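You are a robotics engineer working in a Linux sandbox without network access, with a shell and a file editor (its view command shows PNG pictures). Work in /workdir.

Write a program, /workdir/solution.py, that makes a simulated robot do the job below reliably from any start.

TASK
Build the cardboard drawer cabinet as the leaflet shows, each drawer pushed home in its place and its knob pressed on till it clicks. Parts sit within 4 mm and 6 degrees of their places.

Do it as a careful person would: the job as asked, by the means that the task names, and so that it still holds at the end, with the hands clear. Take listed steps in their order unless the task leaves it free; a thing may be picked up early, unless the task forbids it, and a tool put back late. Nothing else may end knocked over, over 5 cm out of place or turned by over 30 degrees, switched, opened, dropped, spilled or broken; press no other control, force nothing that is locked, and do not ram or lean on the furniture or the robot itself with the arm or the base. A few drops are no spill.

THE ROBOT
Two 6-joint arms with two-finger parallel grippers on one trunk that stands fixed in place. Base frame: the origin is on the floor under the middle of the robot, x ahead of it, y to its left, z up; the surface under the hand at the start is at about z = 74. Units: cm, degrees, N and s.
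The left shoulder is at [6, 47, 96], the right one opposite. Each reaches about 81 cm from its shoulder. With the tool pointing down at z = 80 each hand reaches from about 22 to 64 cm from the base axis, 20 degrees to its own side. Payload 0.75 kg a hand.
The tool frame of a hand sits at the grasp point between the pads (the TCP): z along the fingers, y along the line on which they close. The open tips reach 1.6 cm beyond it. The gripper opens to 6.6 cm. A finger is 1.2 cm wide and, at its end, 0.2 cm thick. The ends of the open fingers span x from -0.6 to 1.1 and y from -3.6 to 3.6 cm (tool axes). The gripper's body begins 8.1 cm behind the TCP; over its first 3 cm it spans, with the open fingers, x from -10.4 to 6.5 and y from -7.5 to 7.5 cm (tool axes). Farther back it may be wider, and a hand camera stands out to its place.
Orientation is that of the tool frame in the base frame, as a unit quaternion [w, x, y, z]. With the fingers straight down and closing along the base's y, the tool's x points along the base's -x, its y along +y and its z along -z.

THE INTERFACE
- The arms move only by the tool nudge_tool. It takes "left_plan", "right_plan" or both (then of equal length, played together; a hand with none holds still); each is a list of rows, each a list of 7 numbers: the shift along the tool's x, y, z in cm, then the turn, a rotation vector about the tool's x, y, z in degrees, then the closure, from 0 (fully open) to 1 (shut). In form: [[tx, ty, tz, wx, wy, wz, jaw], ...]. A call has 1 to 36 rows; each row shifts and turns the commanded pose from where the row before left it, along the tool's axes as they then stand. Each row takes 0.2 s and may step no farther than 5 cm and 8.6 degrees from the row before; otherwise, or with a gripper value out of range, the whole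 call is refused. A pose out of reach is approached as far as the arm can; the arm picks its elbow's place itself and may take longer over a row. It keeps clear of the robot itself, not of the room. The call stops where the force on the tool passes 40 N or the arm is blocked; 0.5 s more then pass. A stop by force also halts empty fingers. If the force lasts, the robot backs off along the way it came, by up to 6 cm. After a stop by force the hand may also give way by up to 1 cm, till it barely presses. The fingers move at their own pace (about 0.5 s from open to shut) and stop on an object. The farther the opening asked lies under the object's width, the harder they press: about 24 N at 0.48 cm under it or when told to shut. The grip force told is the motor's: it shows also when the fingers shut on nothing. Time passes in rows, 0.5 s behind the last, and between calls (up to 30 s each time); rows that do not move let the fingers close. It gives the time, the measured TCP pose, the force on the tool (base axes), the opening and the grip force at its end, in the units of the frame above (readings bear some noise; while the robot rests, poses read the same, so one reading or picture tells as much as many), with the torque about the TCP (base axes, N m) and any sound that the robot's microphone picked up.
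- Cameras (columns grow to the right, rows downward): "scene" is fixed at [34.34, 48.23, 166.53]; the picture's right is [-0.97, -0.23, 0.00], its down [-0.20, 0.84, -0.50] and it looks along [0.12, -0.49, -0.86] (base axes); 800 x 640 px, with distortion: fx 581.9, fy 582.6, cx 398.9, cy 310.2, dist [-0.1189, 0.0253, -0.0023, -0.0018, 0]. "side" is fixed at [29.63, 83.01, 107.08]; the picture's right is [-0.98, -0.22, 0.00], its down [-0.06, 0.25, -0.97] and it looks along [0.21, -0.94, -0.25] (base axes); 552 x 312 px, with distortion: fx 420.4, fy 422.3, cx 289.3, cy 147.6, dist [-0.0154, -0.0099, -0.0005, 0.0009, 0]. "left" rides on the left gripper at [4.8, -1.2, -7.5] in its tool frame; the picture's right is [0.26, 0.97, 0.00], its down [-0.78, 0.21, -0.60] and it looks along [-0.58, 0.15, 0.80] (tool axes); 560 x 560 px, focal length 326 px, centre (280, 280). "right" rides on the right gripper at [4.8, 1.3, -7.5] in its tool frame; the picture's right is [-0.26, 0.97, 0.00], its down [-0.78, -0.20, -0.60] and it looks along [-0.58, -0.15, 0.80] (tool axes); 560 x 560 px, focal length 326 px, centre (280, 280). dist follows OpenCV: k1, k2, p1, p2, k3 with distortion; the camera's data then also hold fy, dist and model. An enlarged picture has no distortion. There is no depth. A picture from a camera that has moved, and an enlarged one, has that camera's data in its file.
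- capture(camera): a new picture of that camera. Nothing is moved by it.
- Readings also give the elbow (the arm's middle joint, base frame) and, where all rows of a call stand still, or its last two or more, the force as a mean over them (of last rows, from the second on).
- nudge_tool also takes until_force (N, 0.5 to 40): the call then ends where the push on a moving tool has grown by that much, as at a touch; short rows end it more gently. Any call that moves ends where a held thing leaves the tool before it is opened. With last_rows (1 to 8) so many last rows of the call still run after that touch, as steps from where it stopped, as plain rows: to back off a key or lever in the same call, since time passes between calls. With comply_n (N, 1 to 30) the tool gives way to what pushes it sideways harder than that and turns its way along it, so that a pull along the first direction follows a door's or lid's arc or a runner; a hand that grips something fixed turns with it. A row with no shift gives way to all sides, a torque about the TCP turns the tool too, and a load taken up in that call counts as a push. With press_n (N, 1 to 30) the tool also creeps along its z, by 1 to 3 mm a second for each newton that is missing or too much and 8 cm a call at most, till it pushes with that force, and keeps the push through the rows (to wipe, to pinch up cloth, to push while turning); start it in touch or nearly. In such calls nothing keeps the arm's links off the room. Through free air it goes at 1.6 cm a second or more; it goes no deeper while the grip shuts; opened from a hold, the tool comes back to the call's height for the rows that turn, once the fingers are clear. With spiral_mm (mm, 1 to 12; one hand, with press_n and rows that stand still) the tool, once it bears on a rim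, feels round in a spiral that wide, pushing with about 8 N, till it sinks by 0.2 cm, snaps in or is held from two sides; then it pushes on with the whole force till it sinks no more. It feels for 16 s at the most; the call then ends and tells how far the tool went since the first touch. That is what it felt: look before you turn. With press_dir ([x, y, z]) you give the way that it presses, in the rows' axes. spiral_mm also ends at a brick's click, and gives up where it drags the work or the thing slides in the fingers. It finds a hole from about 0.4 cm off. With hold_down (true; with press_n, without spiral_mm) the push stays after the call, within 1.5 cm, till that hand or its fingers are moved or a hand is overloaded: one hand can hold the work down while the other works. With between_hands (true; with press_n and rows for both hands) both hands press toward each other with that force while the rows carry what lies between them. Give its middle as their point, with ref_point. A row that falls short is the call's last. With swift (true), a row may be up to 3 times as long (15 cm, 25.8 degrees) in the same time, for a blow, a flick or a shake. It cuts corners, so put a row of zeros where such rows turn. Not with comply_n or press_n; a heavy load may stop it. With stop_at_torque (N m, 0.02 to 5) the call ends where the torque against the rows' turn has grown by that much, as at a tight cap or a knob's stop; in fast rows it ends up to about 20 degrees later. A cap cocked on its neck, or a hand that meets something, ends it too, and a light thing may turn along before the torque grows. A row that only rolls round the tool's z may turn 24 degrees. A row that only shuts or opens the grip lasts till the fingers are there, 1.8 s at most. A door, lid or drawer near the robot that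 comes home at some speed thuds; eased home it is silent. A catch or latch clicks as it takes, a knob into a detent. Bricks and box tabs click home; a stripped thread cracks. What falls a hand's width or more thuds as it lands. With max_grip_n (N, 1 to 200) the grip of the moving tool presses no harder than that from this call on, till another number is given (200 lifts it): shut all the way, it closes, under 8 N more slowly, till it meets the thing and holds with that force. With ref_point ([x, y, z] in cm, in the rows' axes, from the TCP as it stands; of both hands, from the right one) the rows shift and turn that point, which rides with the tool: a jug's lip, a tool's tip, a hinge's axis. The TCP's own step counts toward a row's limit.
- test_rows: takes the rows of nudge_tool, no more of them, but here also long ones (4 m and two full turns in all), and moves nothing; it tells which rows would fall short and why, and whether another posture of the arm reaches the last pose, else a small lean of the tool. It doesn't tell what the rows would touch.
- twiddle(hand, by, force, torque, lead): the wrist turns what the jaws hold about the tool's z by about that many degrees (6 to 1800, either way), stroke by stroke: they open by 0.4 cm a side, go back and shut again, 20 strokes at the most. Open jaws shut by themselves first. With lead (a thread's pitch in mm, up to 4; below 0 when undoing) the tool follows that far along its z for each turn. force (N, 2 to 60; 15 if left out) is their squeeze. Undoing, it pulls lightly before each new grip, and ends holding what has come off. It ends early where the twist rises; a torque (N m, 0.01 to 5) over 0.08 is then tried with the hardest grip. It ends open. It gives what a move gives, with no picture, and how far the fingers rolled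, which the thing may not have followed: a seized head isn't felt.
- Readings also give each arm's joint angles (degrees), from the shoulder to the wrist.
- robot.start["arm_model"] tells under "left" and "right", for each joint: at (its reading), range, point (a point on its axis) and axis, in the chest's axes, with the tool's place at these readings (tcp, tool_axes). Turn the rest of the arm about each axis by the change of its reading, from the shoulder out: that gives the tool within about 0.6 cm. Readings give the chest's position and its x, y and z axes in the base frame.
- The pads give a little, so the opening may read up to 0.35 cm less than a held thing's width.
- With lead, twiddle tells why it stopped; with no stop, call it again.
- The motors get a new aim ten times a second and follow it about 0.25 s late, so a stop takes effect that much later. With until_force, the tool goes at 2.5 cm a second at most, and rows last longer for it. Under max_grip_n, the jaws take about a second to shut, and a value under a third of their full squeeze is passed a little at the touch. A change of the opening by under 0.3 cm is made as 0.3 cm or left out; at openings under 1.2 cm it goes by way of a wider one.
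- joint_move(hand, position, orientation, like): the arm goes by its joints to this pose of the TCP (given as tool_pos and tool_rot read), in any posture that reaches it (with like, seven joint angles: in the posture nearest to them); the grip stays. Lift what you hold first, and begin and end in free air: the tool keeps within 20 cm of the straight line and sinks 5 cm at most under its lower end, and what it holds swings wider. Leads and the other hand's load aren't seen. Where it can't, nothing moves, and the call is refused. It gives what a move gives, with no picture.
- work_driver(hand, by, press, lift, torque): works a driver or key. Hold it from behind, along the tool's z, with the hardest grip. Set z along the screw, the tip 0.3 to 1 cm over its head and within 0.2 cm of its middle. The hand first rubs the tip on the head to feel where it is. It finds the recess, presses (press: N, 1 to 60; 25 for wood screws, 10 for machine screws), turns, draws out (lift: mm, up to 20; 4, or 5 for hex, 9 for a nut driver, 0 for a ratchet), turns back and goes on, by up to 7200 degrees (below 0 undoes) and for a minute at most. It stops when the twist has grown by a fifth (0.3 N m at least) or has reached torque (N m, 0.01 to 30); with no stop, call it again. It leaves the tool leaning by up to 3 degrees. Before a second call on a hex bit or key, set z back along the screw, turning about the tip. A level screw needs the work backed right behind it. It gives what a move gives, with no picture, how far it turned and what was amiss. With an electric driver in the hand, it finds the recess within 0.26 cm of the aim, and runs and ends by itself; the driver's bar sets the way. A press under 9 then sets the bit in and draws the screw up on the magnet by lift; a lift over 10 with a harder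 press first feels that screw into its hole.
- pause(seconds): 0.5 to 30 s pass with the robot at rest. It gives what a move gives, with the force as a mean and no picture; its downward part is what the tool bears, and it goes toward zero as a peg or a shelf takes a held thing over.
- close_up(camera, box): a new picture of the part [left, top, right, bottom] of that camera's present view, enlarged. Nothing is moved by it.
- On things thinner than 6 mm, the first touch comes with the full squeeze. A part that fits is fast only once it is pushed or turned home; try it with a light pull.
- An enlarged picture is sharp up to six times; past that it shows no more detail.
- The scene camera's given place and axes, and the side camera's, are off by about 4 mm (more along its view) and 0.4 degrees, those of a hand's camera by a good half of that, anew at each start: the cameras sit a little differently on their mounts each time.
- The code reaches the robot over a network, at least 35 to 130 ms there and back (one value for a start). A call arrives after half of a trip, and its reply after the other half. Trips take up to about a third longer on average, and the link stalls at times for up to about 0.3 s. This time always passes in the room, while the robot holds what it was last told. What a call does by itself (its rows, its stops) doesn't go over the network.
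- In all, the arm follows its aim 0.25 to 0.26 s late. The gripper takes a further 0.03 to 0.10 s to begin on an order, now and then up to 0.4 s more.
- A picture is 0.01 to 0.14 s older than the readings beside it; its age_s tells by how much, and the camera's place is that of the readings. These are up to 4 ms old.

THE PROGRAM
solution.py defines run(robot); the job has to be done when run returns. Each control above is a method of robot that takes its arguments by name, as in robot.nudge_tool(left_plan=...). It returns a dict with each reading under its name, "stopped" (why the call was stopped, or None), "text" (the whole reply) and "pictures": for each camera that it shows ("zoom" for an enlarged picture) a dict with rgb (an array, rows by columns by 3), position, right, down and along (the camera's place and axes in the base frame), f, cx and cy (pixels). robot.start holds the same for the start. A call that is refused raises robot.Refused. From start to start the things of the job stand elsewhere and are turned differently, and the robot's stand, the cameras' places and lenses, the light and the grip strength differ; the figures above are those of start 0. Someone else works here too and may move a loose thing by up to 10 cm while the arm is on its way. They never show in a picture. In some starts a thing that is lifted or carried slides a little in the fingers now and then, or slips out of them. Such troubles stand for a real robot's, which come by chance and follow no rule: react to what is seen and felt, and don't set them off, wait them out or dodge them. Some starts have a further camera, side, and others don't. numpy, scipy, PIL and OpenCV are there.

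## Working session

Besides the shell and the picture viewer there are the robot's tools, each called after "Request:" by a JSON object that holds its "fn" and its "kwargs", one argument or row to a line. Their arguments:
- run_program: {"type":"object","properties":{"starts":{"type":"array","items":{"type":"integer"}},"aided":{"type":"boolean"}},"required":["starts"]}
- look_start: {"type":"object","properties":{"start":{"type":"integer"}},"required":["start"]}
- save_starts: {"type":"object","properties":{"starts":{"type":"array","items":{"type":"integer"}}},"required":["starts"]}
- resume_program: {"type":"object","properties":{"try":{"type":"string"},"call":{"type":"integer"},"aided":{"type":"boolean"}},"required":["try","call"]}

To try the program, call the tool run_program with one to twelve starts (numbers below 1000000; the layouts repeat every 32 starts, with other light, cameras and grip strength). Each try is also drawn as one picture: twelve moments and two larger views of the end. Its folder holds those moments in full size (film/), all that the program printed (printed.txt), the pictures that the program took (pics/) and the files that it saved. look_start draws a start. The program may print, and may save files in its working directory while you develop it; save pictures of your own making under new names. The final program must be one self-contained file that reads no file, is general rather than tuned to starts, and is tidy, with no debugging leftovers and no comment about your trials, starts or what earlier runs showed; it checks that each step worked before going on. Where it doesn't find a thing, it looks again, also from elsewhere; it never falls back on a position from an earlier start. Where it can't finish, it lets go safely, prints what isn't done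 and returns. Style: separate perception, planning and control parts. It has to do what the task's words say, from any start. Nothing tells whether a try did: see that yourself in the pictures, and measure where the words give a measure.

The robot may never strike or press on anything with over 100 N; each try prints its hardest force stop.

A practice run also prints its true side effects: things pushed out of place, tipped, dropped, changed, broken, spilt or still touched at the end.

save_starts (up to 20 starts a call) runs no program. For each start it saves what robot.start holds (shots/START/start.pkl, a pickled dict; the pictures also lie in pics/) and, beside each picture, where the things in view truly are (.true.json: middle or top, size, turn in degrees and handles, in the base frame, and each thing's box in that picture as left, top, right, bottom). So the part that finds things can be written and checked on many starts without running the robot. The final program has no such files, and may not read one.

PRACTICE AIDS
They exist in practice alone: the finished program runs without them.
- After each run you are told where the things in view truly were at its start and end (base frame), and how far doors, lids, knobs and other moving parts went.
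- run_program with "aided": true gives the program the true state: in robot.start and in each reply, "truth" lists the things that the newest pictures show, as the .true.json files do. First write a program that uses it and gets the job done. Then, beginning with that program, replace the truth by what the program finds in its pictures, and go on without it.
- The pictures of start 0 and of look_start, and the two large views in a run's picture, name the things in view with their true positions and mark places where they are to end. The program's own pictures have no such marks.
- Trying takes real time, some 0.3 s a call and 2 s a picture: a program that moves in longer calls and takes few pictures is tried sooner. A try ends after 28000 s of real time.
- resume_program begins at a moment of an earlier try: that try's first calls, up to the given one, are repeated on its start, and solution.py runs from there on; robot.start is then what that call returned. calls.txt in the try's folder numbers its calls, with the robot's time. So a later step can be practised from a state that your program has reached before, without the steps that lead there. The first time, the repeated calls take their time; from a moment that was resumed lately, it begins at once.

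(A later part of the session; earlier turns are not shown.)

```bash
cd /workdir; cat src/b_parts.py; cat dev/hooks.py dev/ed.py
```

```text
from a_geometry import *  # dev

# =============================================================================
# The kit and the robot's hands: shapes, grasps and the leaflet's steps
# The cabinet's axes: x to the right as seen from its front, y to its back, z up.
# =============================================================================

WOOD, CARD, DRAWER_CARD = (208, 184, 146), (146, 114, 76), (192, 165, 124)
WHITE, ORANGE, TEAL, DARK = (213, 214, 216), (190, 140, 98), (90, 126, 113), (38, 38, 40)
FRONTS = {"blue": (46, 93, 187), "green": (57, 139, 75), "red": (182, 53, 48), "yellow": (232, 191, 44), "white": WHITE}

TABLE_TOP, TRAY_TOP = 74.0, 74.6
FULL_OPENING, FINGERTIP = 6.6, np.array([0.3, 0.0, 1.57])
LOWER_FLOOR, UPPER_FLOOR, WALL_HEIGHT = 2.0, 8.2, 5.6
LOWER_WALLS, UPPER_WALLS = (-9.6, 0.0, 9.6), (-9.6, -3.2, 3.2, 9.6)
RAIL_SPAN, BACK_LINE, DECK_SHIFT, PEG_LENGTH, RACK_PITCH = (-4.535, 3.63), 4.48, -0.74, 0.72, 3.9
GENTLY = 4.0
HALF_TURNS = [np.eye(4), turn(X, 180), turn(Y, 180), turn(Z, 180)]


def finger_tips(opening):
    """The tapered ends of both fingers."""
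    solids = []
    for s in (-1, 1):
        y = opening / 2 + 0.05
        tip = [(-0.17, s * y, 1.57), (0.82, s * y, 1.57), (0.82, s * (y + 0.08), 1.57), (-0.17, s * (y + 0.08), 1.57)]
        root = [(-2.05, s * (y + 0.5), -3.86), (1.9, s * (y + 0.5), -3.86), (2.03, s * (y + 2.08), -3.86), (-2.05, s * (y + 2.08), -3.86)]
        solids.append(loft([tip, root], DARK))
    return solids


@functools.lru_cache(maxsize=200)
def hand_shape(opening):
    """A hand without its own small camera."""
    roots = [box((-2.6, 2.9), (s * (opening / 2 + 0.45), s * (opening / 2 + 2.7)), (-8.1, -3.8), DARK) for s in (-1, 1)]
    body = [box((-2.8, 2.8), (-7.5, 7.5), (-11, -8.1), DARK), box((-3, 3), (-3, 3), (-23, -11), DARK), box((-10.8, -3), (-2.4, 2.4), (-14.5, -9), DARK)]
    return Shape(finger_tips(opening) + roots + body)


CAMERA_SHAPE = Shape([box((2.8, 6.6), (-2.5, 2.5), (-9.8, -6.9), DARK)])
LINK_SHAPE = Shape([box((-3.4, 3.4), (-3.4, 3.4), (-3, 33), DARK)])


@functools.lru_cache(maxsize=200)
def hand_balls(side, opening):
    """Balls (x, y, z, radius) that enclose a hand; those far from the tips carry a safety margin."""
    balls = []
    for z in (1.45, 1.1, 0.7, 0.2, -0.4, -1.1, -1.9, -2.8, -3.8, -5.0, -6.3, -7.5):
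        back = min(1.57 - z, 6.2)
        inner, radius = opening / 2 + 0.06 * back, 0.11 + 0.155 * back
        low, high = -0.4 - 0.34 * back + radius, 0.9 + 0.2 * back + 0.9 * (z < -4) - radius
        balls += [(x, s * (inner + radius), z, radius) for x in np.linspace(low, high, 4 if z > 0 else 3) for s in (-1, 1)]
    body = [(x, y, -9.55, 1.75) for x in (-1.3, 1.3) for y in np.linspace(-6.1, 6.1, 6)]
    body += [(0, 0, -13, 3.0), (0, 0, -16.5, 3.4), (0, 0, -20, 4.0), (-5, 0, -13, 1.8)]
    body += [(x, y, z, 1.8) for x, z in ((-7.1, -11.9), (-9.2, -11.0)) for y in (-1, 1)]
    across = 1.25 if side == "right" else -1.25
    body += [(5.3, across, -8.2, 1.3), (3.6, across, -9, 1.0)]
    return np.vstack([balls, np.array(body) + [0, 0, 0, 0.6]])


@dataclass(eq=False)
class Grasp:
    """The tool's pose in a part's axes, the width between the fingers, their opening before, and how poor a choice it is."""

    pose: np.ndarray
    width: float
    opening: float
    cost: float
    squeeze: float = 200.0


def pinches(tip, closing, approach, tilts, width, cost=0.0, gap=0.9, rise=0.0, squeeze=200.0, by_corner=False):
    """Grasps with the fingertips at a point and the hand swung about the closing line.
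    Tilted tips are lifted off a floor by rise, or have their lower corner at the point."""
    grasps = []
    for tilt, way in itertools.product(tilts, (1, -1)):
        point = np.array(tip) - approach * rise * abs(math.sin(tilt * DEG))
        T = frame(point, rotation(closing * tilt * DEG) @ approach, way * closing)
        T = T @ pose(-FINGERTIP - by_corner * np.clip(1.3 * T[:3, 0] @ approach, -0.45, 0.45) * X)
        grasps.append(Grasp(T, width, min(width + 2 * gap, FULL_OPENING), cost + (tilt / 60) ** 2, squeeze))
    return grasps


class Model:
    """A thing to look for: its shape, the sides that can point up when it rests, and the moves after which it looks much the same."""

    def __init__(self, name, solids, ups, lookalikes=()):
        self.name, self.shape = name, Shape(solids)
        self.rests = [self.resting(unit(up)) for up in ups]
        self.lookalikes = [pose(self.shape.middle) @ move @ pose(-self.shape.middle) for move in lookalikes]
        points = np.concatenate([np.linspace(a, b, 2 + int(np.linalg.norm(b - a))) for a, b in self.shape.ends])
        self.points = points[np.unique(np.round(points / 0.9), axis=0, return_index=True)[1]]

    def resting(self, up):
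        """The pose in which it rests over the origin of a level top."""
        T = inverse(frame(self.shape.middle, up, Y if abs(up[1]) < 0.8 else np.cross(up, X)))
        return shift(z=-apply(T, self.shape.vertices)[:, 2].min()) @ T


class Kind(Model):
    """A sort of part, with its grasps, the turns that leave it the same, and the side that tells it from its look-alikes."""

    def __init__(self, name, solids, grasps, ups, lookalikes=(), telling=Z, symmetries=(np.eye(4),)):
        super().__init__(name, solids, ups, lookalikes)
        self.telling, self.symmetries = telling, list(symmetries)
        self.grasps = [replace(g, pose=S @ g.pose) for g in grasps if self.leaves_room(g) for S in self.symmetries]
        distinct = np.unique([np.round(g.pose, 2).ravel() + 0.0 for g in self.grasps], axis=0, return_index=True)[1]
        self.grasps = [self.grasps[i] for i in sorted(distinct)]
        self.grasp_poses = np.array([g.pose for g in self.grasps])
        self.grasp_costs = np.array([g.cost for g in self.grasps])
        twins = [np.abs((inverse(S) @ self.grasp_poses)[:, None] - self.grasp_poses).sum((2, 3)).argmin(1) for S in self.symmetries]
        self.twins = {grasp: [(S, self.grasps[twin[i]]) for S, twin in zip(self.symmetries, twins)] for i, grasp in enumerate(self.grasps)}

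    def leaves_room(self, grasp):
        balls = hand_balls("right", grasp.opening)
        return np.all(self.shape.clearance(apply(grasp.pose, balls[:, :3])) > balls[:, 3] - 0.05)


def rail(inner, outward, base, height, axis, span):
    """A strip beside a slot, chamfered toward it; a height below 0 hangs down."""
    top, outer = base + height, inner + 0.41 * outward
    outline = [(inner, base), (outer, base), (outer, top), (outer - 0.17 * outward, top), (inner, top - math.copysign(0.38, height))]
    return prism(outline, axis, span, WOOD)


def slots(middles, base, height, axis=1, span=RAIL_SPAN):
    return [rail(middle + 0.335 * s, s, base, height, axis, span) for middle in middles for s in (-1, 1)]


def wall_slots(middles, floor):
    return slots(middles, floor, 1.1) + [rail(-5.045, -1, floor, 0.84, 0, (x - 0.3, x + 0.3)) for x in middles]


def plinth_kind():
    solids = [box((-10.6, 10.6), (-5.655, 5.655), (0.3, LOWER_FLOOR), WOOD), *wall_slots(LOWER_WALLS, LOWER_FLOOR)]
    solids.append(rail(BACK_LINE + 0.335, 1, LOWER_FLOOR, 1.41, 0, (-10, 10)))
    for s in (-1, 1):
        solids.append(rail(BACK_LINE - 0.335, -1, LOWER_FLOOR, 1.41, 0, (1.3 * s, 8.28 * s)))
        solids.append(rail(10 * s, s, LOWER_FLOOR, 1.1, 1, (BACK_LINE - 0.3, BACK_LINE + 0.3)))
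    return Kind("plinth", solids, pinches((0, 0.1, LOWER_FLOOR + 0.08), X, -Z, range(-40, 41, 10), 1.49, rise=0.7), [Z], [turn(Z, 180)])


def panel_kind(name, length, height, places):
    """A wall or the back: x across its thickness, y along it."""
    grasps = []
    for y in places:
        grasps += pinches((0, y, height / 2 - 1.9), X, -Z, range(-60, 61, 15), 0.6, 0.25 * y)
    grasps += pinches((0, length / 2 - 2.2, 0), X, -Y, (-30, 0, 30), 0.6, 1.0)
    if height < FULL_OPENING - 0.6:
        grasps += [g for y in (0, 2.4) for g in pinches((-0.18, y, 0), Z, -X, (-15, 0, 15), height, 2 + 0.3 * y, rise=0.5, squeeze=GENTLY)]
    solids = [fluted(box((-0.3, 0.3), (-length / 2, length / 2), (-height / 2, height / 2), CARD), 2)]
    return Kind(name, solids, grasps, [Z, X], symmetries=HALF_TURNS)


def deck_kind():
    solids = [fluted(box((-10.5, 10.5), (DECK_SHIFT - 4.8, DECK_SHIFT + 4.8), (0, 0.6), CARD), 1), *wall_slots(UPPER_WALLS, 0.6), *slots(LOWER_WALLS, 0, -0.7)]
    grasps = []
    for x in UPPER_WALLS:
        grasps += pinches((x, DECK_SHIFT, 0.68), X, -Z, range(-45, 46, 15), 1.49, 0.5 * abs(x) - 1.6, rise=0.7)
    for x in LOWER_WALLS:
        grasps += pinches((x, DECK_SHIFT, -0.08), X, Z, (-20, 0, 20), 1.49, 1 + 0.3 * abs(x), rise=0.7)
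    for s in (-1, 1):
        grasps += [g for x in (-6.4, 6.4) for g in pinches((x, DECK_SHIFT + 2.8 * s, 0.3), Z, -s * Y, (-30, 0, 30), 0.6, 2.0)]
    return Kind("deck", solids, grasps, [Z, -Z], [turn(Z, 180)])


def roof_kind():
    solids = [fluted(box((-10.6, 10.6), (-5.66, 5.66), (0, 0.6), CARD, ends=WHITE), 1), box((-4.14, 4.14), (-0.67, 0.67), (1.6, 2.65), ORANGE)]
    solids += [box((2.53 * s, 3.46 * s), (-0.53, 0.53), (0.6, 1.6), ORANGE) for s in (-1, 1)]
    solids += slots(UPPER_WALLS, 0, -0.7) + slots([BACK_LINE], 0, -0.7, 0, (-10, 10))
    grasps = pinches((0, 0, 1.45), Y, -Z, range(-60, 61, 10), 1.34)
    for s in (-1, 1):
        grasps += pinches((3.2 * s, -0.5, -0.08), X, Z, (-20, 0, 20), 1.49, 2.0, rise=0.7)
        grasps += pinches((6.4 * s, -3.6, 0.3), Z, Y, (-30, 0, 30), 0.6, 2.5)
    return Kind("roof", solids, grasps, [Z, (0, 0.35, -1), (0, -0.35, -1)], [turn(Z, 180)], -Z)


def drawer_kind(colour, width):
    """A drawer's origin is at the foot of its peg."""
    half, body = width / 2, width / 2 - 0.47
    rear = [(body, 8.1), (body - 0.3, 8.4), (0.3 - body, 8.4), (-body, 8.1)]
    solids = [box((-half, half), (0, 0.34), (-2.58, 2.58), FRONTS[colour]), prism([(-body, 0.34), (body, 0.34), *rear], 2, (-2.6, -2.35), DRAWER_CARD)]
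    solids += [box((s * body, s * (body - 0.25)), (0.34, 8.1), (-2.35, 1.8), DRAWER_CARD) for s in (-1, 1)]
    solids += [prism(rear, 2, (-2.6, 1.8), DRAWER_CARD), lathe([(0.24, 0), (0.24, 0.58), (0.16, PEG_LENGTH)], ORANGE, 10).placed(turn(X, 90))]
    grasps = []
    for roll in range(-60, 91, 30):
        grasps += pinches((0, -0.1, 0), rotation(Y * roll * DEG) @ X, Y, (-40, -30, -15, 0, 15, 30, 40), 0.48, abs(roll) / 150, gap=0.7, by_corner=True)
    grasps += [g for x in (0, -0.3 * width, 0.3 * width) for g in pinches((x, 0.17, 0.9), Y, -Z, (-30, 0, 30), 0.34, 2.0, gap=0.7)]
    grasps += pinches((0, 8.25, 0.2), Y, -Z, (-30, 0, 30), 0.3, 2.0, gap=0.7)
    for s in (-1, 1):
        grasps += pinches((s * (body - 0.125), 4.2, 0.2), X, -Z, range(-45, 46, 15), 0.25, 1.5, gap=0.7)
        grasps += pinches((s * (body - 1.6), 4.2, -0.4), Z, -s * X, range(-45, 46, 15), 4.4, 4.0, squeeze=GENTLY)
    if width < FULL_OPENING - 0.6:
        for tip, approach in (((0, 4.2, -0.6), Z), ((0, 4.2, -0.2), -Z), ((0, 6.2, -0.4), -Y)):
            grasps += pinches(tip, X, approach, range(-45, 46, 15), 2 * body, 4.0, squeeze=GENTLY)
    lookalikes = [turn(Y, angle) for angle in ((90, 180, 270) if width < FULL_OPENING else (180,))]
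    return Kind(colour + " drawer", solids, grasps, [-Y, Z, (0, -0.1, -1), (1, -0.06, 0), (-1, -0.06, 0)], lookalikes)


def knob_kind():
    """A knob's origin is at the mouth of its hole."""
    solids = [lathe([(0.61, 0), (0.61, 0.93)], ORANGE, 16), lathe([(0.86, 0.93), (0.86, 1.65), (0.78, 1.82), (0.61, 1.9)], ORANGE, 16)]
    grasps = []
    for tilt in range(0, 136, 15):
        approach = rotation(X * tilt * DEG) @ -Z
        grasps += pinches(1.3 * Z + 0.75 * approach, X, approach, [0], 1.72, (tilt / 60) ** 2, gap=0.7)
    for tilt in (90, 135, 180):
        approach = rotation(X * tilt * DEG) @ -Z
        grasps += pinches(0.3 * Z + 0.4 * approach, X, approach, [0], 1.22, 2.0, gap=0.7)
    return Kind("knob", solids, grasps, [Z, -Z, Y], [turn(X, 180)], X, [turn(Z, a) for a in range(0, 360, 30)])


PLINTH, DECK, ROOF, KNOB = plinth_kind(), deck_kind(), roof_kind(), knob_kind()
WALL, BACK = panel_kind("wall", 9.0, WALL_HEIGHT, (0, 1.7, 3.3)), panel_kind("back", 19.8, 11.8, (0, 2.5, 5))
DRAWERS = {colour: drawer_kind(colour, 8.7 if colour in ("blue", "green") else 5.5) for colour in FRONTS}
RACKED = [(WALL, shift(RACK_PITCH * n, 0, WALL_HEIGHT / 2)) for n in range(-3, 4)] + [(BACK, shift(0, 10, 5.9) @ turn(Z, 90))]
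RACK = Model("rack", [solid.placed(T) for kind, T in RACKED for solid in kind.shape.solids], [Z], [shift(RACK_PITCH), shift(-RACK_PITCH)])


@dataclass(eq=False)
class Place:
    """Where a part belongs, in the axes of the part that it sits on (the host; None for the plinth).
    Each entry is a way in, as shifts from that pose: where it begins, where to look, the last point in free air, and where the hand lets go."""

    name: str
    kind: Kind
    pose: np.ndarray
    entries: list
    host: "Place" = None

    @property
    def host_pose(self):
        """The host's pose on the plinth."""
        return np.eye(4) if self.host is None else self.host.host_pose @ self.host.pose


def leaflet():
    """The places in the order of the leaflet's steps."""
    def walls(level, xs, floor, host):
        entry = [(0, -2.5, 7.0), (0, -0.6, 2.8), (0, -0.08, 1.6), (0, -0.08, 0)]
        return [Place(f"{level} wall {n + 1}", WALL, shift(x, -0.42, floor + WALL_HEIGHT / 2), [entry], host) for n, x in enumerate(xs)]

    def drawer(colour, x, floor, host):
        entries = [[(0, -11.5, 2.5), (0, -10.4, 0.5), (0, -9.5, 0.4), (0, -short, 0.03)] for short in (2.8, 3.9)]
        return Place(colour + " drawer", DRAWERS[colour], shift(x, RAIL_SPAN[0] - 0.34, floor + 2.6), entries, host)

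    back = Place("back", BACK, shift(0, BACK_LINE, LOWER_FLOOR + 5.9) @ turn(Z, 90), [[(0, 0, 5.5), (0, 0, 3.0), (0, 0, 1.8), (0, 0, 0)]])
    deck = Place("deck", DECK, shift(z=UPPER_FLOOR - 0.6), [[(0, -3.0, 5.0), (0, -0.7, 2.3), (0, -0.03, 1.1), (0, -0.03, 0)]])
    roof = Place("roof", ROOF, shift(z=UPPER_FLOOR + WALL_HEIGHT), [[(0, 0, 4.5), (0, 0, 2.3), (0, 0, 1.1), (0, -0.05, 0)]])
    drawers = [drawer(colour, x, LOWER_FLOOR, None) for colour, x in (("blue", -4.8), ("green", 4.8))]
    drawers += [drawer(colour, x, 0.6, deck) for colour, x in (("red", -6.4), ("yellow", 0), ("white", 6.4))]
    entry = [(0, -5.0, 1.0), (0, -2.4, 0), (0, -PEG_LENGTH - 0.35, 0), (0, 0, 0)]
    knobs = [Place(colour + " knob", KNOB, turn(X, 90), [entry], host) for colour, host in zip(FRONTS, drawers)]
    return [back, *walls("lower", LOWER_WALLS, LOWER_FLOOR, None), deck, *walls("upper", UPPER_WALLS, 0.6, deck), roof, *drawers, *knobs]


LEAFLET = leaflet()
PUSHES = pinches((0, 0, 0), X, Y, range(-60, 61, 10), 2.8, gap=0, rise=0.55)
HOLDING_SPOTS = np.array([(x, -3.6, 0.6) for x in (-6.4, -3.2, 0, 3.2, 6.4)])
"""development only: logging, overlays, checkpoints"""
import sys,pickle,time,os,traceback,builtins
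sys.path.insert(0,'/workdir/src'); sys.path.insert(0,'/workdir/dev')
import numpy as np, cv2
np.set_printoptions(linewidth=200,suppress=True,precision=2)
LOG=None
class Done(Exception): pass
S={'n':0,'truth':None,'t':0,'calls':0}
def log(*a):
    print(*a,file=LOG or sys.stdout,flush=True)
def overlay(M,view,items,name,scale=1.3):
    im=np.clip(view.rgb*view.gains,0,255)[:,:,::-1]; im=(255*(im/255.)**.7).astype(np.uint8)
    scale=scale if view.size[0]<700 else 1
    im=cv2.resize(im,None,fx=scale,fy=scale,interpolation=cv2.INTER_CUBIC)
    for k,(o,col) in enumerate(items):
        for p in (o+.5)*scale-.5: cv2.circle(im,(int(p[0]*16),int(p[1]*16)),12,col,-1,cv2.LINE_AA,4)
    cv2.imwrite(name,im,[cv2.IMWRITE_JPEG_QUALITY,88])
def registry(M,robot):
    R={'robot':robot}
    for k in [M.PLINTH,M.DECK,M.ROOF,M.KNOB,M.WALL,M.BACK,*M.DRAWERS.values()]:
        R[k.name]=k; R[k.name+'/shape']=k.shape
    for p in M.LEAFLET: R['place/'+p.name]=p
    return R
def save(M,robot,obj,name):
    ids={id(v):k for k,v in registry(M,robot).items()}
    class P(pickle.Pickler):
        def persistent_id(s,o): return ids.get(id(o))
        def reducer_override(s,o):
            if isinstance(o,M.View):
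                d=dict(o.__dict__); d['levels']=[]; d.pop('pic',None); d.pop('items',None)
                if not S.get('images'): d['rgb']=None
                return object.__new__,(M.View,),d
            return NotImplemented
    with open(name,'wb') as f: P(f).dump(obj)
def load(M,robot,name):
    R=registry(M,robot)
    class U(pickle.Unpickler):
        def persistent_load(s,k): return R[k]
    with open(name,'rb') as f: return U(f).load()
def describe(route):
    if route is None: return 'NONE'
    def g(s):
        T=s.hand.arm.kinematics.tool(s.angles[1]); return '%s w%.2f tilt%d c%.1f%s'%(s.hand.side[0],s.grasp.width,np.degrees(np.arccos(-T[2,2])),s.cost,'F' if s.angles[1,4]<0 else '')
    return ' | '.join(st.action+' '+','.join(g(s) for s in st.strokes)+(str(st.strokes[0].part[:3,3].round()) if st.action in('hand over','put down') else '') for st in route)
def truth_report(M):
    tr=S['truth'] or []; pl=[t for t in tr if 'plinth' in t['name']]
    if not pl: return
    B=M.flat_pose(*pl[0]['centre'][:2],74,pl[0]['yaw']); out=[]
    for t in tr:
        p=M.apply(M.inverse(B),t['centre'])
        if t is not pl[0] and abs(p[0])<11.5 and abs(p[1])<9: out.append('%s%s y%.0f t%.0f'%(t['name'].replace('cabinet ','').replace(' drawer','').split()[-1],p.round(1),(t['yaw']-pl[0]['yaw']+90)%180-90,t['tilt']))
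    log('  TRUTH plinth',pl[0]['centre'],pl[0]['yaw'],'; '.join(out))
def install(M,robot):
    global LOG
    LOG=open('log.txt','a'); os.makedirs('o',exist_ok=True); S['truth']=robot.start.get('truth'); S['t0']=time.time()
    shoot,sight,accept,send,settle=M.Eyes.shoot,M.Eyes.sight,M.Eyes.accept,M.Arm.send,M.Arm.settle
    for nm in ('capture','close_up','nudge_tool','pause','twiddle','test_rows','joint_move'):
        def wrap(f):
            def g(**k):
                r=f(**k); S['calls']+=1; S['reply']=r
                if r.get('pictures'): S['truth']=r.get('truth'); S['pic']=list(r['pictures'].values())[0]
                return r
            return g
        setattr(robot,nm,wrap(getattr(robot,nm)))
    def shoot2(self,camera,*a,**k):
        v=shoot(self,camera,*a,**k)
        if v is not None: S['n']+=1; v.n=S['n']; v.items=[]; v.pic=S['pic']; v.call=S['calls']; overlay(M,v,[],'o/%03d.jpg'%v.n)
        return v
    def sight2(self,view,thing,*a,**k):
        T0,sl=self.world.belief.relative(self.world.cameras[view.camera],thing); D=self.world.belief.doubt(sl)
        t=time.time(); s=sight(self,view,thing,*a,**k); d=M.step_between(T0@M.pose(thing.shape.middle),s.fit.pose@M.pose(thing.shape.middle))
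        name=thing.place.name if thing.place else thing.kind.name
        if s.in_view or not thing.loose: log('   #%d %s %s%s%s s%.2f n%d c%.2f'%(view.n,view.camera,name,'(held)' if isinstance(thing.parent,M.Hand) else '',' wide' if a and a[0] is not None else '',s.fit.support,s.fit.count,s.colour),'ok' if s.found else 'NO' if s.in_view else '--',d[:3],(d[3:]/M.DEG).round(1))
        if s.in_view:
            bl=M.in_the_way(thing.shape,T0,self.blockers(view,thing))
            view.items.append((M.outline_of(view,thing.shape,s.fit.pose,bl,count=1000,spacing=4).pixels,(255,0,255) if s.found else (0,0,255)))
            overlay(M,view,view.items,'o/%03d.jpg'%view.n)
            if S.get('keep'): pickle.dump(dict(pic=view.pic,camera=view.camera,gains=view.gains,pose=view.pose,solids=[x.__dict__ for x in thing.shape.solids],T=T0,D=D,bl=[([x.__dict__ for x in b.solids],T) for b,T in bl],name=name),open('o/%03d_%s.pkl'%(view.n,name.replace(' ','_')),'wb'))
        return s
    def accept2(self,*a,**k):
        s=accept(self,*a,**k)
        if s>25: log('      surprise %.0f'%s)
        return s
    def send2(self,poses,**k):
        q0=self.q; send(self,poses,**k); r=S['reply']; S['t']=r['time_s']; self.command=self.kinematics.nearest(self.aim,self.q)
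        if S.get('q') is not None: print(S['calls'],self.side,'err0',(q0-S['q'])/M.DEG,'err',(self.q-S['q'])/M.DEG,'cmd',(self.command-S['q'])/M.DEG,'sense',self.sense.round(),file=open('settle.txt','a'))
        print(S['calls'],self.side,'n',len(poses),'q',(self.q/M.DEG).round(1),'dq',((self.q-q0)/M.DEG).round(1),'lead',((self.command-self.q)/M.DEG).round(1),'at',self.read[:3,3].round(1),'F',r[self.side+'_ft_force'],file=open('moves.txt','a'))
        extra=[l for l in r['text'].split('\n') if l and not l.startswith(('time_s','left_','right_','left joints','right joints','chest','stops so far','stopped in'))]
        if r['stopped'] or extra: log('   t=%.0f'%r['time_s'],self.side,'STOP' if r['stopped'] else '',r['stopped'] or '',' | '.join(extra)[:300])
        return r
    def settle2(self,q,within,W,*a,**k):
        S['q']=q; c=S['calls']; m0=np.linalg.norm(W@self.kinematics.jacobian(q)@(q-self.q)); m=settle(self,q,within,W,*a,**k)
        S['q']=None; log('    settle %.2f -> %.2f in %d'%(m0,m,S['calls']-c)); return m
    M.Eyes.shoot,M.Eyes.sight,M.Eyes.accept,M.Arm.send,M.Arm.settle=shoot2,sight2,accept2,send2,settle2
    def trace(cls,name,after=None,indent=' '):
        f=getattr(cls,name,None)
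        if f is None: return
        def g(self,*a,**k):
            log('%s%s'%(indent,name),*[x.name if hasattr(x,'name') else x.side if hasattr(x,'side') else x.kind.name if hasattr(x,'kind') else '' for x in a],'t=%.0f call=%d real=%.0f'%(S['t'],S['calls'],time.time()-S['t0']))
            r=f(self,*a,**k)
            if after: after(self,r,*a)
            return r
        setattr(cls,name,g)
    for n in ('pick','hand_over','put_down','fit','tell_direction','push_home','straighten','set_aside'): trace(M.Skills,n)
    trace(M.Skills,'post_watcher',lambda s,r,*a:log('    watcher',r,s.world.cameras[r[0]].pose[:3,3].round()),'  ')
    for n in ('hunt','visit','calibrate','find_cabinet'): trace(M.Scout,n)
    trace(M.Skills,'close_on',lambda s,r,h,t,g:log('    shut %.2f of %.2f off'%(h.arm.opening,g.width),(t.local@g.pose)[:3,3]),'  ')
    trace(M.Skills,'inspect',lambda s,r,t,*a:log('    built at',t.local[:3,3]),'  ')
    measure=M.Eyes.measure
    def measure2(self,views,thing,leeway):
        S['m']=S.get('m',0)+1
        if views: save(M,robot,(self,views,thing,leeway),'m/%03d_%s_%d.pkl'%(views[0].n,thing.kind.name.replace(' ','_'),S['m']))
        return measure(self,views,thing,leeway)
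    M.Eyes.measure=measure2; os.makedirs('m',exist_ok=True)
    route=M.Planner.route
    def route2(self,*a,**k):
        t=time.time(); r=route(self,*a,**k); log('  route',describe(r),'%.1fs'%(time.time()-t)); return r
    M.Planner.route=route2
    adopt=M.Eyes.adopt
    def adopt2(self,kind,T,cov,margin,views):
        log('  found',kind.name,M.apply(T,kind.shape.middle).round(1),'margin %.0f'%margin); return adopt(self,kind,T,cov,margin,views)
    M.Eyes.adopt=adopt2
    init=M.Setback.__init__
    def init2(self,*a): log('!! SETBACK',*a,'t=%.0f call=%d'%(S['t'],S['calls'])); init(self,*a)
    M.Setback.__init__=init2
    attempt=M.Job.attempt
    def attempt2(self,name,action):
        short=name.replace('fit the ','').replace(' the ',' ')
        if short in S.get('stop',()) or self.tries[name]>=S['patience']: raise Done
        log('==',short,'t=%.0f call=%d real=%.0f'%(S['t'],S['calls'],time.time()-S['t0']))
        save(M,robot,(self,S['calls'],S['n']),'ck_%s_%d.pkl'%(short.replace(' ','_'),S['calls']))
        try: return attempt(self,name,action)
        finally:
            truth_report(M); log('  BELIEF',' '.join('%s%s'%(t.place.name.replace(' drawer',''),M.offset_of(t)) for t in self.world.built() if not t.firm))
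    M.Job.attempt=attempt2
    bear=M.Arm.bear
    def bear2(self,q,tq):
        bear(self,q,tq); r=S['reply']; log('    bear',self.side,'lead',(tq/M.STIFFNESS/M.DEG).round(1),'moved',M.apply(self.read,M.FINGERTIP)-M.apply(self.kinematics.tool(q),M.FINGERTIP),'turned',(M.step_between(self.kinematics.tool(q),self.read)[3:]/M.DEG).round(1),'F',r[self.side+'_ft_force']); return r
    M.Arm.bear=bear2
    advance=M.Skills.advance
    def advance2(self,ins,*p):
        S['adv',ins.place.name]=S.get(('adv',ins.place.name),0)+1
        if S['adv',ins.place.name]>S['advances']: raise Done
        log('   advance from',(M.inverse(ins.host.pose)@ins.thing.pose-ins.stroke.part)@np.append(ins.front,1),'call=%d'%S['calls']); advance(self,ins,*p)
        log('   advanced to',(M.inverse(ins.host.pose)@ins.thing.pose-ins.stroke.part)@np.append(ins.front,1),'turn',(M.step_between(ins.stroke.part,M.inverse(ins.host.pose)@ins.thing.pose)[3:]/M.DEG).round(1),'short %.2f'%ins.short_of(ins.release),'asked',p[0])
    M.Skills.advance=advance2
    return S
def run(M,robot,resume=None,stop=(),keep=False,then=None,patience=6,advances=16):
    install(M,robot); S['patience']=patience; S['advances']=advances; S['stop']=stop; S['keep']=keep
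    try:
        if resume:
            job,S['calls'],S['n']=load(M,robot,resume)
            if then: return then(job)
            job.work(); job.wind_up()
        else: M.run(robot)
    except Done: pass
    except Exception: log(traceback.format_exc()); print(traceback.format_exc()[-600:])
    log('END t=%.0f calls=%d real=%.0f'%(S['t'],S['calls'],time.time()-S['t0']))
def sub(f,a,b,n=1):
    f=f if f.startswith('/') else '/workdir/src/'+f
    s=open(f).read(); assert a in s,(f,a); open(f,'w').write(s.replace(a,b,n))
def cut(f,a,b,new=''):
    f=f if f.startswith('/') else '/workdir/src/'+f
    s=open(f).read(); i=s.index(a); j=len(s) if b is None else s.index(b,i); open(f,'w').write(s[:i]+new+s[j:])
```

```bash
cd /workdir; sed -n 75,267p src/d_belief.py; cat dev/x2.py dev/sum.sh dev/seg.sh
```

```text
        self.parent, self.local = parent, local
        self.belief.restart(self.columns, covariance)

    def loosen(self, covariance):
        self.belief.fade(self.columns, 1.0, covariance)

    def correct(self, step):
        self.local = moved(self.local, step)

    def locate(self):
        slopes = np.zeros((6, len(self.belief.covariance)))
        slopes[:, self.columns] = np.eye(6)
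        if self.parent is None:
            return self.local, slopes
        T, above = self.parent.locate()
        return T @ self.local, slopes + step_map(self.local) @ above

    @property
    def pose(self):
        return self.local if self.parent is None else self.parent.pose @ self.local


class Linkage:
    """Where an arm's joints put its tool, given that each of them reads wrong by an unknown angle."""

    def __init__(self, belief, arm):
        self.belief, self.arm, self.columns = belief, arm, belief.enrol(self)
        self.offsets = np.zeros(6)
        belief.restart(self.columns, np.diag(np.array([0.9, 0.6, 0.6, 1.8, 1.0, 3.5]) ** 2) * DEG**2)

    def correct(self, step):
        self.offsets = self.offsets + step

    def locate(self):
        slopes = np.zeros((6, len(self.belief.covariance)))
        slopes[:, self.columns] = self.arm.kinematics.jacobian(self.arm.q + self.offsets)
        return self.pose, slopes

    @property
    def pose(self):
        return self.arm.kinematics.tool(self.arm.q + self.offsets)


class Hand(Node):
    """The true tool frame. Beyond the joints' offsets it wanders a little as the arm moves."""

    WANDER = spread(0.13, 0.3)

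    def __init__(self, belief, arm):
        super().__init__(belief, Linkage(belief, arm), np.eye(4), self.WANDER)
        self.arm, self.side, self.last = arm, arm.side, arm.q
        self.load, self.grasp, self.slack = None, None, 0.0

    def catch_up(self):
        travel, self.last = np.abs(self.arm.q - self.last).sum(), self.arm.q
        kept = math.exp(-travel / (90 * DEG))
        self.local = blend(np.eye(4), self.local, kept)
        self.belief.fade(self.columns, kept, (1 - kept**2) * self.WANDER)
        self.belief.fade(self.parent.columns, 1.0, np.eye(6) * min(travel, 2.0) * (0.015 * DEG) ** 2)

    @property
    def angles(self):
        return self.arm.q + self.parent.offsets

    def reading_for(self, T, like):
        """What the joints have to read for the true tool to be at T."""
        return self.arm.kinematics.nearest(T @ inverse(self.local), like + self.parent.offsets) - self.parent.offsets

    def bodies(self):
        return self.arm.kinematics.bodies(self.angles, self.arm.opening)


class Thing(Node):
    """A part of the kit. It lies loose (no parent), is held (a hand) or is built in (the part that it sits on).
    A firm part is measured as a piece of its parent's shape."""

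    def __init__(self, belief, kind, T, covariance):
        super().__init__(belief, None, T, covariance)
        self.kind, self.shape, self.place, self.firm = kind, kind.shape, None, False
        self.certain, self.misses = True, 0

    def shift_by(self, move, added):
        """Takes the thing to lie at a pose that is given in its own axes."""
        self.reset(self.parent, self.local @ move, carried(self.belief.covariance[self.columns, self.columns], move) + added)

    def detach(self, parent, covariance):
        """Leaves the thing where it is, but from now on with another parent."""
        self.reset(parent, self.pose if parent is None else inverse(parent.pose) @ self.pose, covariance)

    @property
    def middle(self):
        return apply(self.pose, self.shape.middle)

    @property
    def loose(self):
        return self.parent is None


def resting_doubt(kind, T, sideways, yaw, height=0.05, tilt=0.3):
    """The covariance for a part that rests at T."""
    level = pose(apply(T, kind.shape.middle))
    return carried(spread((sideways, sideways, height), (tilt, tilt, yaw)), inverse(level) @ T)


def grip_doubt(thing, slide, swing, skew=0.8):
    """The covariance for a held part: it may slide and swing between the pads, but hardly skew."""
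    return carried(spread((slide, 0.04, slide), (skew, swing, skew)), pose(-FINGERTIP) @ thing.local)


def play_of(thing):
    """The covariance for a part in its place: the back can lean in its slot, and the others can slide."""
    if thing.kind is BACK:
        return carried(spread((0.05, 0.02, 0.01), (2.5, 0.03, 0.1)), shift(0, -BACK_LINE, -LOWER_FLOOR) @ thing.local)
    if thing.kind in (DECK, ROOF):
        return spread((0.05, 0.2, 0.02), (0.1, 0.1, 0.2))
    return carried(spread((0.1, 0.25, 0.02), (0.1, 0.1, 1.0)), pose(-thing.shape.middle))


def offset_of(thing):
    """How far a part's middle lies from its place."""
    return ((thing.local - thing.place.pose) @ pose(thing.shape.middle))[:3, 3]


class World:
    """All that is believed: hands, cameras, parts and the table."""

    def __init__(self, arms, start):
        self.belief = Belief()
        self.hands = {side: Hand(self.belief, arm) for side, arm in arms.items()}
        self.cameras, self.mounts, self.lenses = {}, {}, {}
        for name, picture in start["pictures"].items():
            view = self.lenses[name] = View(picture, name, [])
            if name in self.hands:
                self.mounts[name] = inverse(arms[name].read) @ view.given
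                self.cameras[name] = Node(self.belief, self.hands[name], self.mounts[name], spread((0.17, 0.17, 0.25), 0.3))
            else:
                self.cameras[name] = Node(self.belief, None, view.given, spread((0.45, 0.45, 0.9), 0.45))
        self.things, self.plinth, self.table = [], None, None
        self.last_seen, self.lost = {}, []

    def add(self, kind, T, covariance):
        self.things.append(Thing(self.belief, kind, T, covariance))
        if kind is PLINTH:
            self.plinth = self.things[-1]
        return self.things[-1]

    def forget(self, thing):
        """Drops a part that is not where it was believed to be."""
        self.last_seen[thing.kind] = thing.middle
        if isinstance(thing.parent, Hand):
            thing.parent.load = None
        self.things.remove(thing)
        self.lost.append(thing.kind)

    def loose(self, kind=None):
        return [thing for thing in self.things if thing.loose and kind in (None, thing.kind)]

    def missing(self):
        """The kinds of all parts whose whereabouts are not known."""
        kinds = [PLINTH] + [place.kind for place in LEAFLET]
        for thing in self.things:
            kinds.remove(thing.kind)
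        return kinds

    def built(self):
        return [thing for thing in self.things if thing.place is not None]

    def frame(self):
        """The parts of the cabinet's frame that can move a little on the plinth."""
        return [thing for thing in self.built() if thing.kind in (BACK, DECK, ROOF)]

    def part_at(self, name):
        return next((thing for thing in self.built() if thing.place.name == name), None)

    def host_of(self, place):
        return self.plinth if place.host is None else self.part_at(place.host.name)

    def rebuild(self):
        """Gives each part the shape that it makes with the firm parts on it."""
        for host in self.things:
            firm = [solid.placed(thing.local) for thing in self.things if thing.firm and thing.parent is host for solid in thing.shape.solids]
            host.shape = Shape(host.kind.shape.solids + firm) if firm else host.kind.shape

    def jostle(self, things):
        """Allows for the cabinet having been touched: it may have slid, and its frame and these parts may have moved within their play."""
        self.plinth.loosen(resting_doubt(PLINTH, self.plinth.pose, 0.1, 0.5, 0, 0))
        for thing in self.built():
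            if thing in self.frame() or thing in things:
                thing.reset(thing.parent, thing.local, play_of(thing))

    def obstacles(self, without=()):
        """Each part's own shape and pose."""
        return [(thing.kind.shape, thing.pose) for thing in self.things if thing not in without]
import hooks, numpy as np
def upgrade(job):
    import l_job as M
    if not hasattr(job,'link'):
        L=job.link=job.eyes.link=M.Link(job.robot)
        for h in job.world.hands.values(): h.arm.link=L; h.arm.adrift=False; h.arm.take(job.robot.start)
def then(job):
    upgrade(job)
    for h in job.world.hands.values():
        a=h.arm; q=a.q; a.friction=type(a.friction)(); a.aim=a.kinematics.tool(a.q+a.friction.lead(0)); a.realign(); h.catch_up()
        hooks.log('realign',h.side,np.degrees(a.q-q),hooks.S['reply']['text'][-300:].replace('\n',' | '))
    job.work(); job.wind_up()
#!/bin/bash
# summary of a run log
grep -E "^==|SETBACK|route|END|STOP|Error" runs/$1/log.txt | cut -c1-${2:-170} | awk '{k=$0; sub(/t=[0-9]+.*/,"",k); sub(/[0-9.]+s$/,"",k); if(k==p){n++}else{if(n)print "   (x" n " more)"; n=0; print}; p=k}'
#!/bin/bash
# seg.sh run from to : first sight of each thing in each picture
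awk "/$2/{f=1} f{print} f&&/$3/&&!/$2/{exit}" runs/$1/log.txt | awk '/^   #/{k=$1 $3; if(seen[k]++) next} {print}' | cut -c1-${4:-130} | grep -v " -- " | sed 's/ wide//'
```

```bash
cd /workdir; grep -E "^== |TRUTH|BELIEF|END" runs/024_start0/log.txt | tail -14 | cut -c1-620; cat runs/024_start0/printed.txt | tail -5; grep -h "^== \|SETBACK" runs/020_start12/log.txt | tail -22 | cut -c1-110
```

```text
  BELIEF green[-0.1  -0.06  0.1 ] white[-0.02 -0.06  0.02] deck[-0.09  0.14  0.03] back[ 0.06  0.16 -0.  ] roof[-0.37  0.26  0.05] yellow[-0.06 -0.05  0.04] red[-0.07 -0.07  0.04] blue[-0.04 -0.04  0.11]
== straighten roof t=1558 call=1247 real=522
  TRUTH plinth [50.4, -2.3, 75.7] -90.0 wall[ 3.1 -0.3 11. ] y0 t0; wall[-3.3 -0.3 11. ] y0 t0; wall[-9.7 -0.3 11. ] y0 t0; wall[ 9.6 -0.5  4.8] y0 t180; wall[-0.1 -0.5  4.8] y0 t0; wall[-9.6 -0.3  4.8] y0 t0; back[0.  4.6 7.9] y0 t0; deck[-0.1 -0.6  8.1] y0 t0; roof[-0.1  0.1 14.8] y0 t0; blue[-5.  -1.1  4.6] y0 t90; green[ 4.7 -1.1  4.6] y0 t90; red[-6.6 -1.  10.8] y0 t90; yellow[-0.2 -1.1 10.8] y-1 t90; white[ 6.2 -1.1 10.8] y-1 t90; knob[ 4.7 -5.9  4.6] y0 t90
  BELIEF green[-0.1  -0.06  0.1 ] white[-0.02 -0.06  0.02] deck[-0.06  0.15  0.04] back[0.08 0.12 0.  ] roof[-0.03  0.11 -0.04] yellow[-0.06 -0.05  0.04] red[-0.07 -0.07  0.04] blue[-0.04 -0.04  0.11]
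== yellow knob t=1590 call=1272 real=582
  TRUTH plinth [50.5, -2.3, 75.7] -90.0 wall[ 9.5 -0.5 11. ] y-1 t180; wall[ 3.1 -0.4 11. ] y-1 t0; wall[-3.3 -0.3 11. ] y-1 t0; wall[-9.7 -0.3 11. ] y-1 t0; wall[ 9.6 -0.6  4.8] y0 t180; wall[-0.1 -0.6  4.8] y0 t0; wall[-9.7 -0.4  4.8] y0 t0; back[0.1 4.5 7.9] y0 t1; deck[-0.1 -0.6  8.1] y0 t0; roof[ 0.   0.1 14.8] y-1 t0; blue[-5.  -1.2  4.6] y0 t90; green[ 4.7 -1.2  4.6] y0 t90; red[-6.6 -1.1 10.8] y0 t90; yellow[-0.2 -1.1 10.8] y-1 t90; white[ 6.2 -1.2 10.8] y-1 t90
  BELIEF green[-0.1  -0.06  0.1 ] white[-0.02 -0.06  0.02] deck[-0.1   0.17 -0.  ] back[0.07 0.14 0.  ] roof[-0.02  0.24 -0.05] yellow[-0.13  0.06 -0.02] red[-0.07 -0.07  0.04] blue[-0.04 -0.04  0.11]
== straighten roof t=1696 call=1351 real=793
  TRUTH plinth [50.5, -2.3, 75.7] -90.0 wall[-9.7 -0.4 11. ] y0 t0; wall[ 9.6 -0.6  4.8] y0 t180; wall[-0.1 -0.6  4.8] y0 t0; wall[-9.7 -0.5  4.8] y0 t0; back[0.1 4.5 7.9] y0 t0; deck[-0.1 -0.7  8.1] y0 t0; roof[-0.1 -0.1 14.8] y0 t0; blue[-5.  -1.2  4.6] y0 t90; green[ 4.7 -1.2  4.6] y0 t90; red[-6.6 -1.2 10.8] y0 t90; yellow[-0.2 -1.2 10.8] y0 t90; white[ 6.2 -1.3 10.8] y0 t90; knob[ 4.7 -6.   4.6] y0 t90; knob[-6.6 -6.  10.8] y0 t90; knob[-0.3 -6.  10.8] y0 t90
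  BELIEF green[-0.1  -0.06  0.1 ] white[-0.02 -0.06  0.02] deck[-0.04  0.11  0.01] back[0.07 0.08 0.  ] roof[-0.02  0.05 -0.06] yellow[-0.13  0.06 -0.02] red[-0.07 -0.07  0.04] blue[-0.04 -0.04  0.11]
== white knob t=1719 call=1375 real=833
  TRUTH plinth [50.5, -2.3, 75.7] -90.0 wall[ 9.4  0.  11. ] y0 t180; wall[ 3.  0. 11.] y0 t0; wall[-3.4  0.1 11. ] y0 t0; wall[-9.8  0.  11. ] y0 t0; wall[ 9.5 -0.4  4.8] y0 t179; wall[-0.1 -0.4  4.8] y0 t1; wall[-9.7 -0.4  4.8] y0 t1; back[0.  4.9 7.9] y0 t5; deck[-0.2 -0.2  8.1] y0 t0; roof[-0.2  0.9 14.8] y0 t0; blue[-5.  -1.2  4.6] y0 t90; green[ 4.7 -1.2  4.6] y0 t90; red[-6.7 -0.8 10.8] y0 t90; yellow[-0.3 -0.8 10.8] y0 t90; white[ 6.  -0.6 10.8] y0 t90
  BELIEF green[-0.1  -0.06  0.1 ] white[-0.13  0.04  0.05] deck[-0.02  0.52 -0.01] back[0.07 0.08 0.  ] roof[0.02 0.95 0.01] yellow[-0.13  0.07 -0.02] red[-0.07 -0.07  0.04] blue[-0.04 -0.04  0.11]
END t=1801 calls=1446 real=1027
== push white drawer home t=1310 call=967 real=2836
== blue knob t=1334 call=990 real=2900
!! SETBACK the right arm was stopped: stopped in row 2 (left hand): the force on the tool passed its limit at 
== blue knob t=1540 call=1147 real=3879
!! SETBACK the hand does not stay on the roof t=1585 call=1174
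== blue knob t=1589 call=1176 real=4031
!! SETBACK the hand does not stay on the roof t=1624 call=1193
== blue knob t=1627 call=1195 real=4193
!! SETBACK the knob has slipped out of the right hand t=1632 call=1196
== straighten roof t=1632 call=1196 real=4214
!! SETBACK the left arm finds no way t=1744 call=1241
== straighten roof t=1744 call=1241 real=4458
!! SETBACK the roof does not sit in its place t=1772 call=1265
== push blue drawer home t=1772 call=1265 real=4550
== push blue drawer home t=1822 call=1298 real=4687
== push blue drawer home t=1842 call=1320 real=4728
== push blue drawer home t=1867 call=1346 real=4772
== roof t=1888 call=1369 real=4812
== blue knob t=1937 call=1411 real=4905
!! SETBACK the hand does not stay on the roof t=2002 call=1444
== blue knob t=2005 call=1446 real=5067
!! SETBACK the hand does not stay on the roof t=2056 call=1478
```

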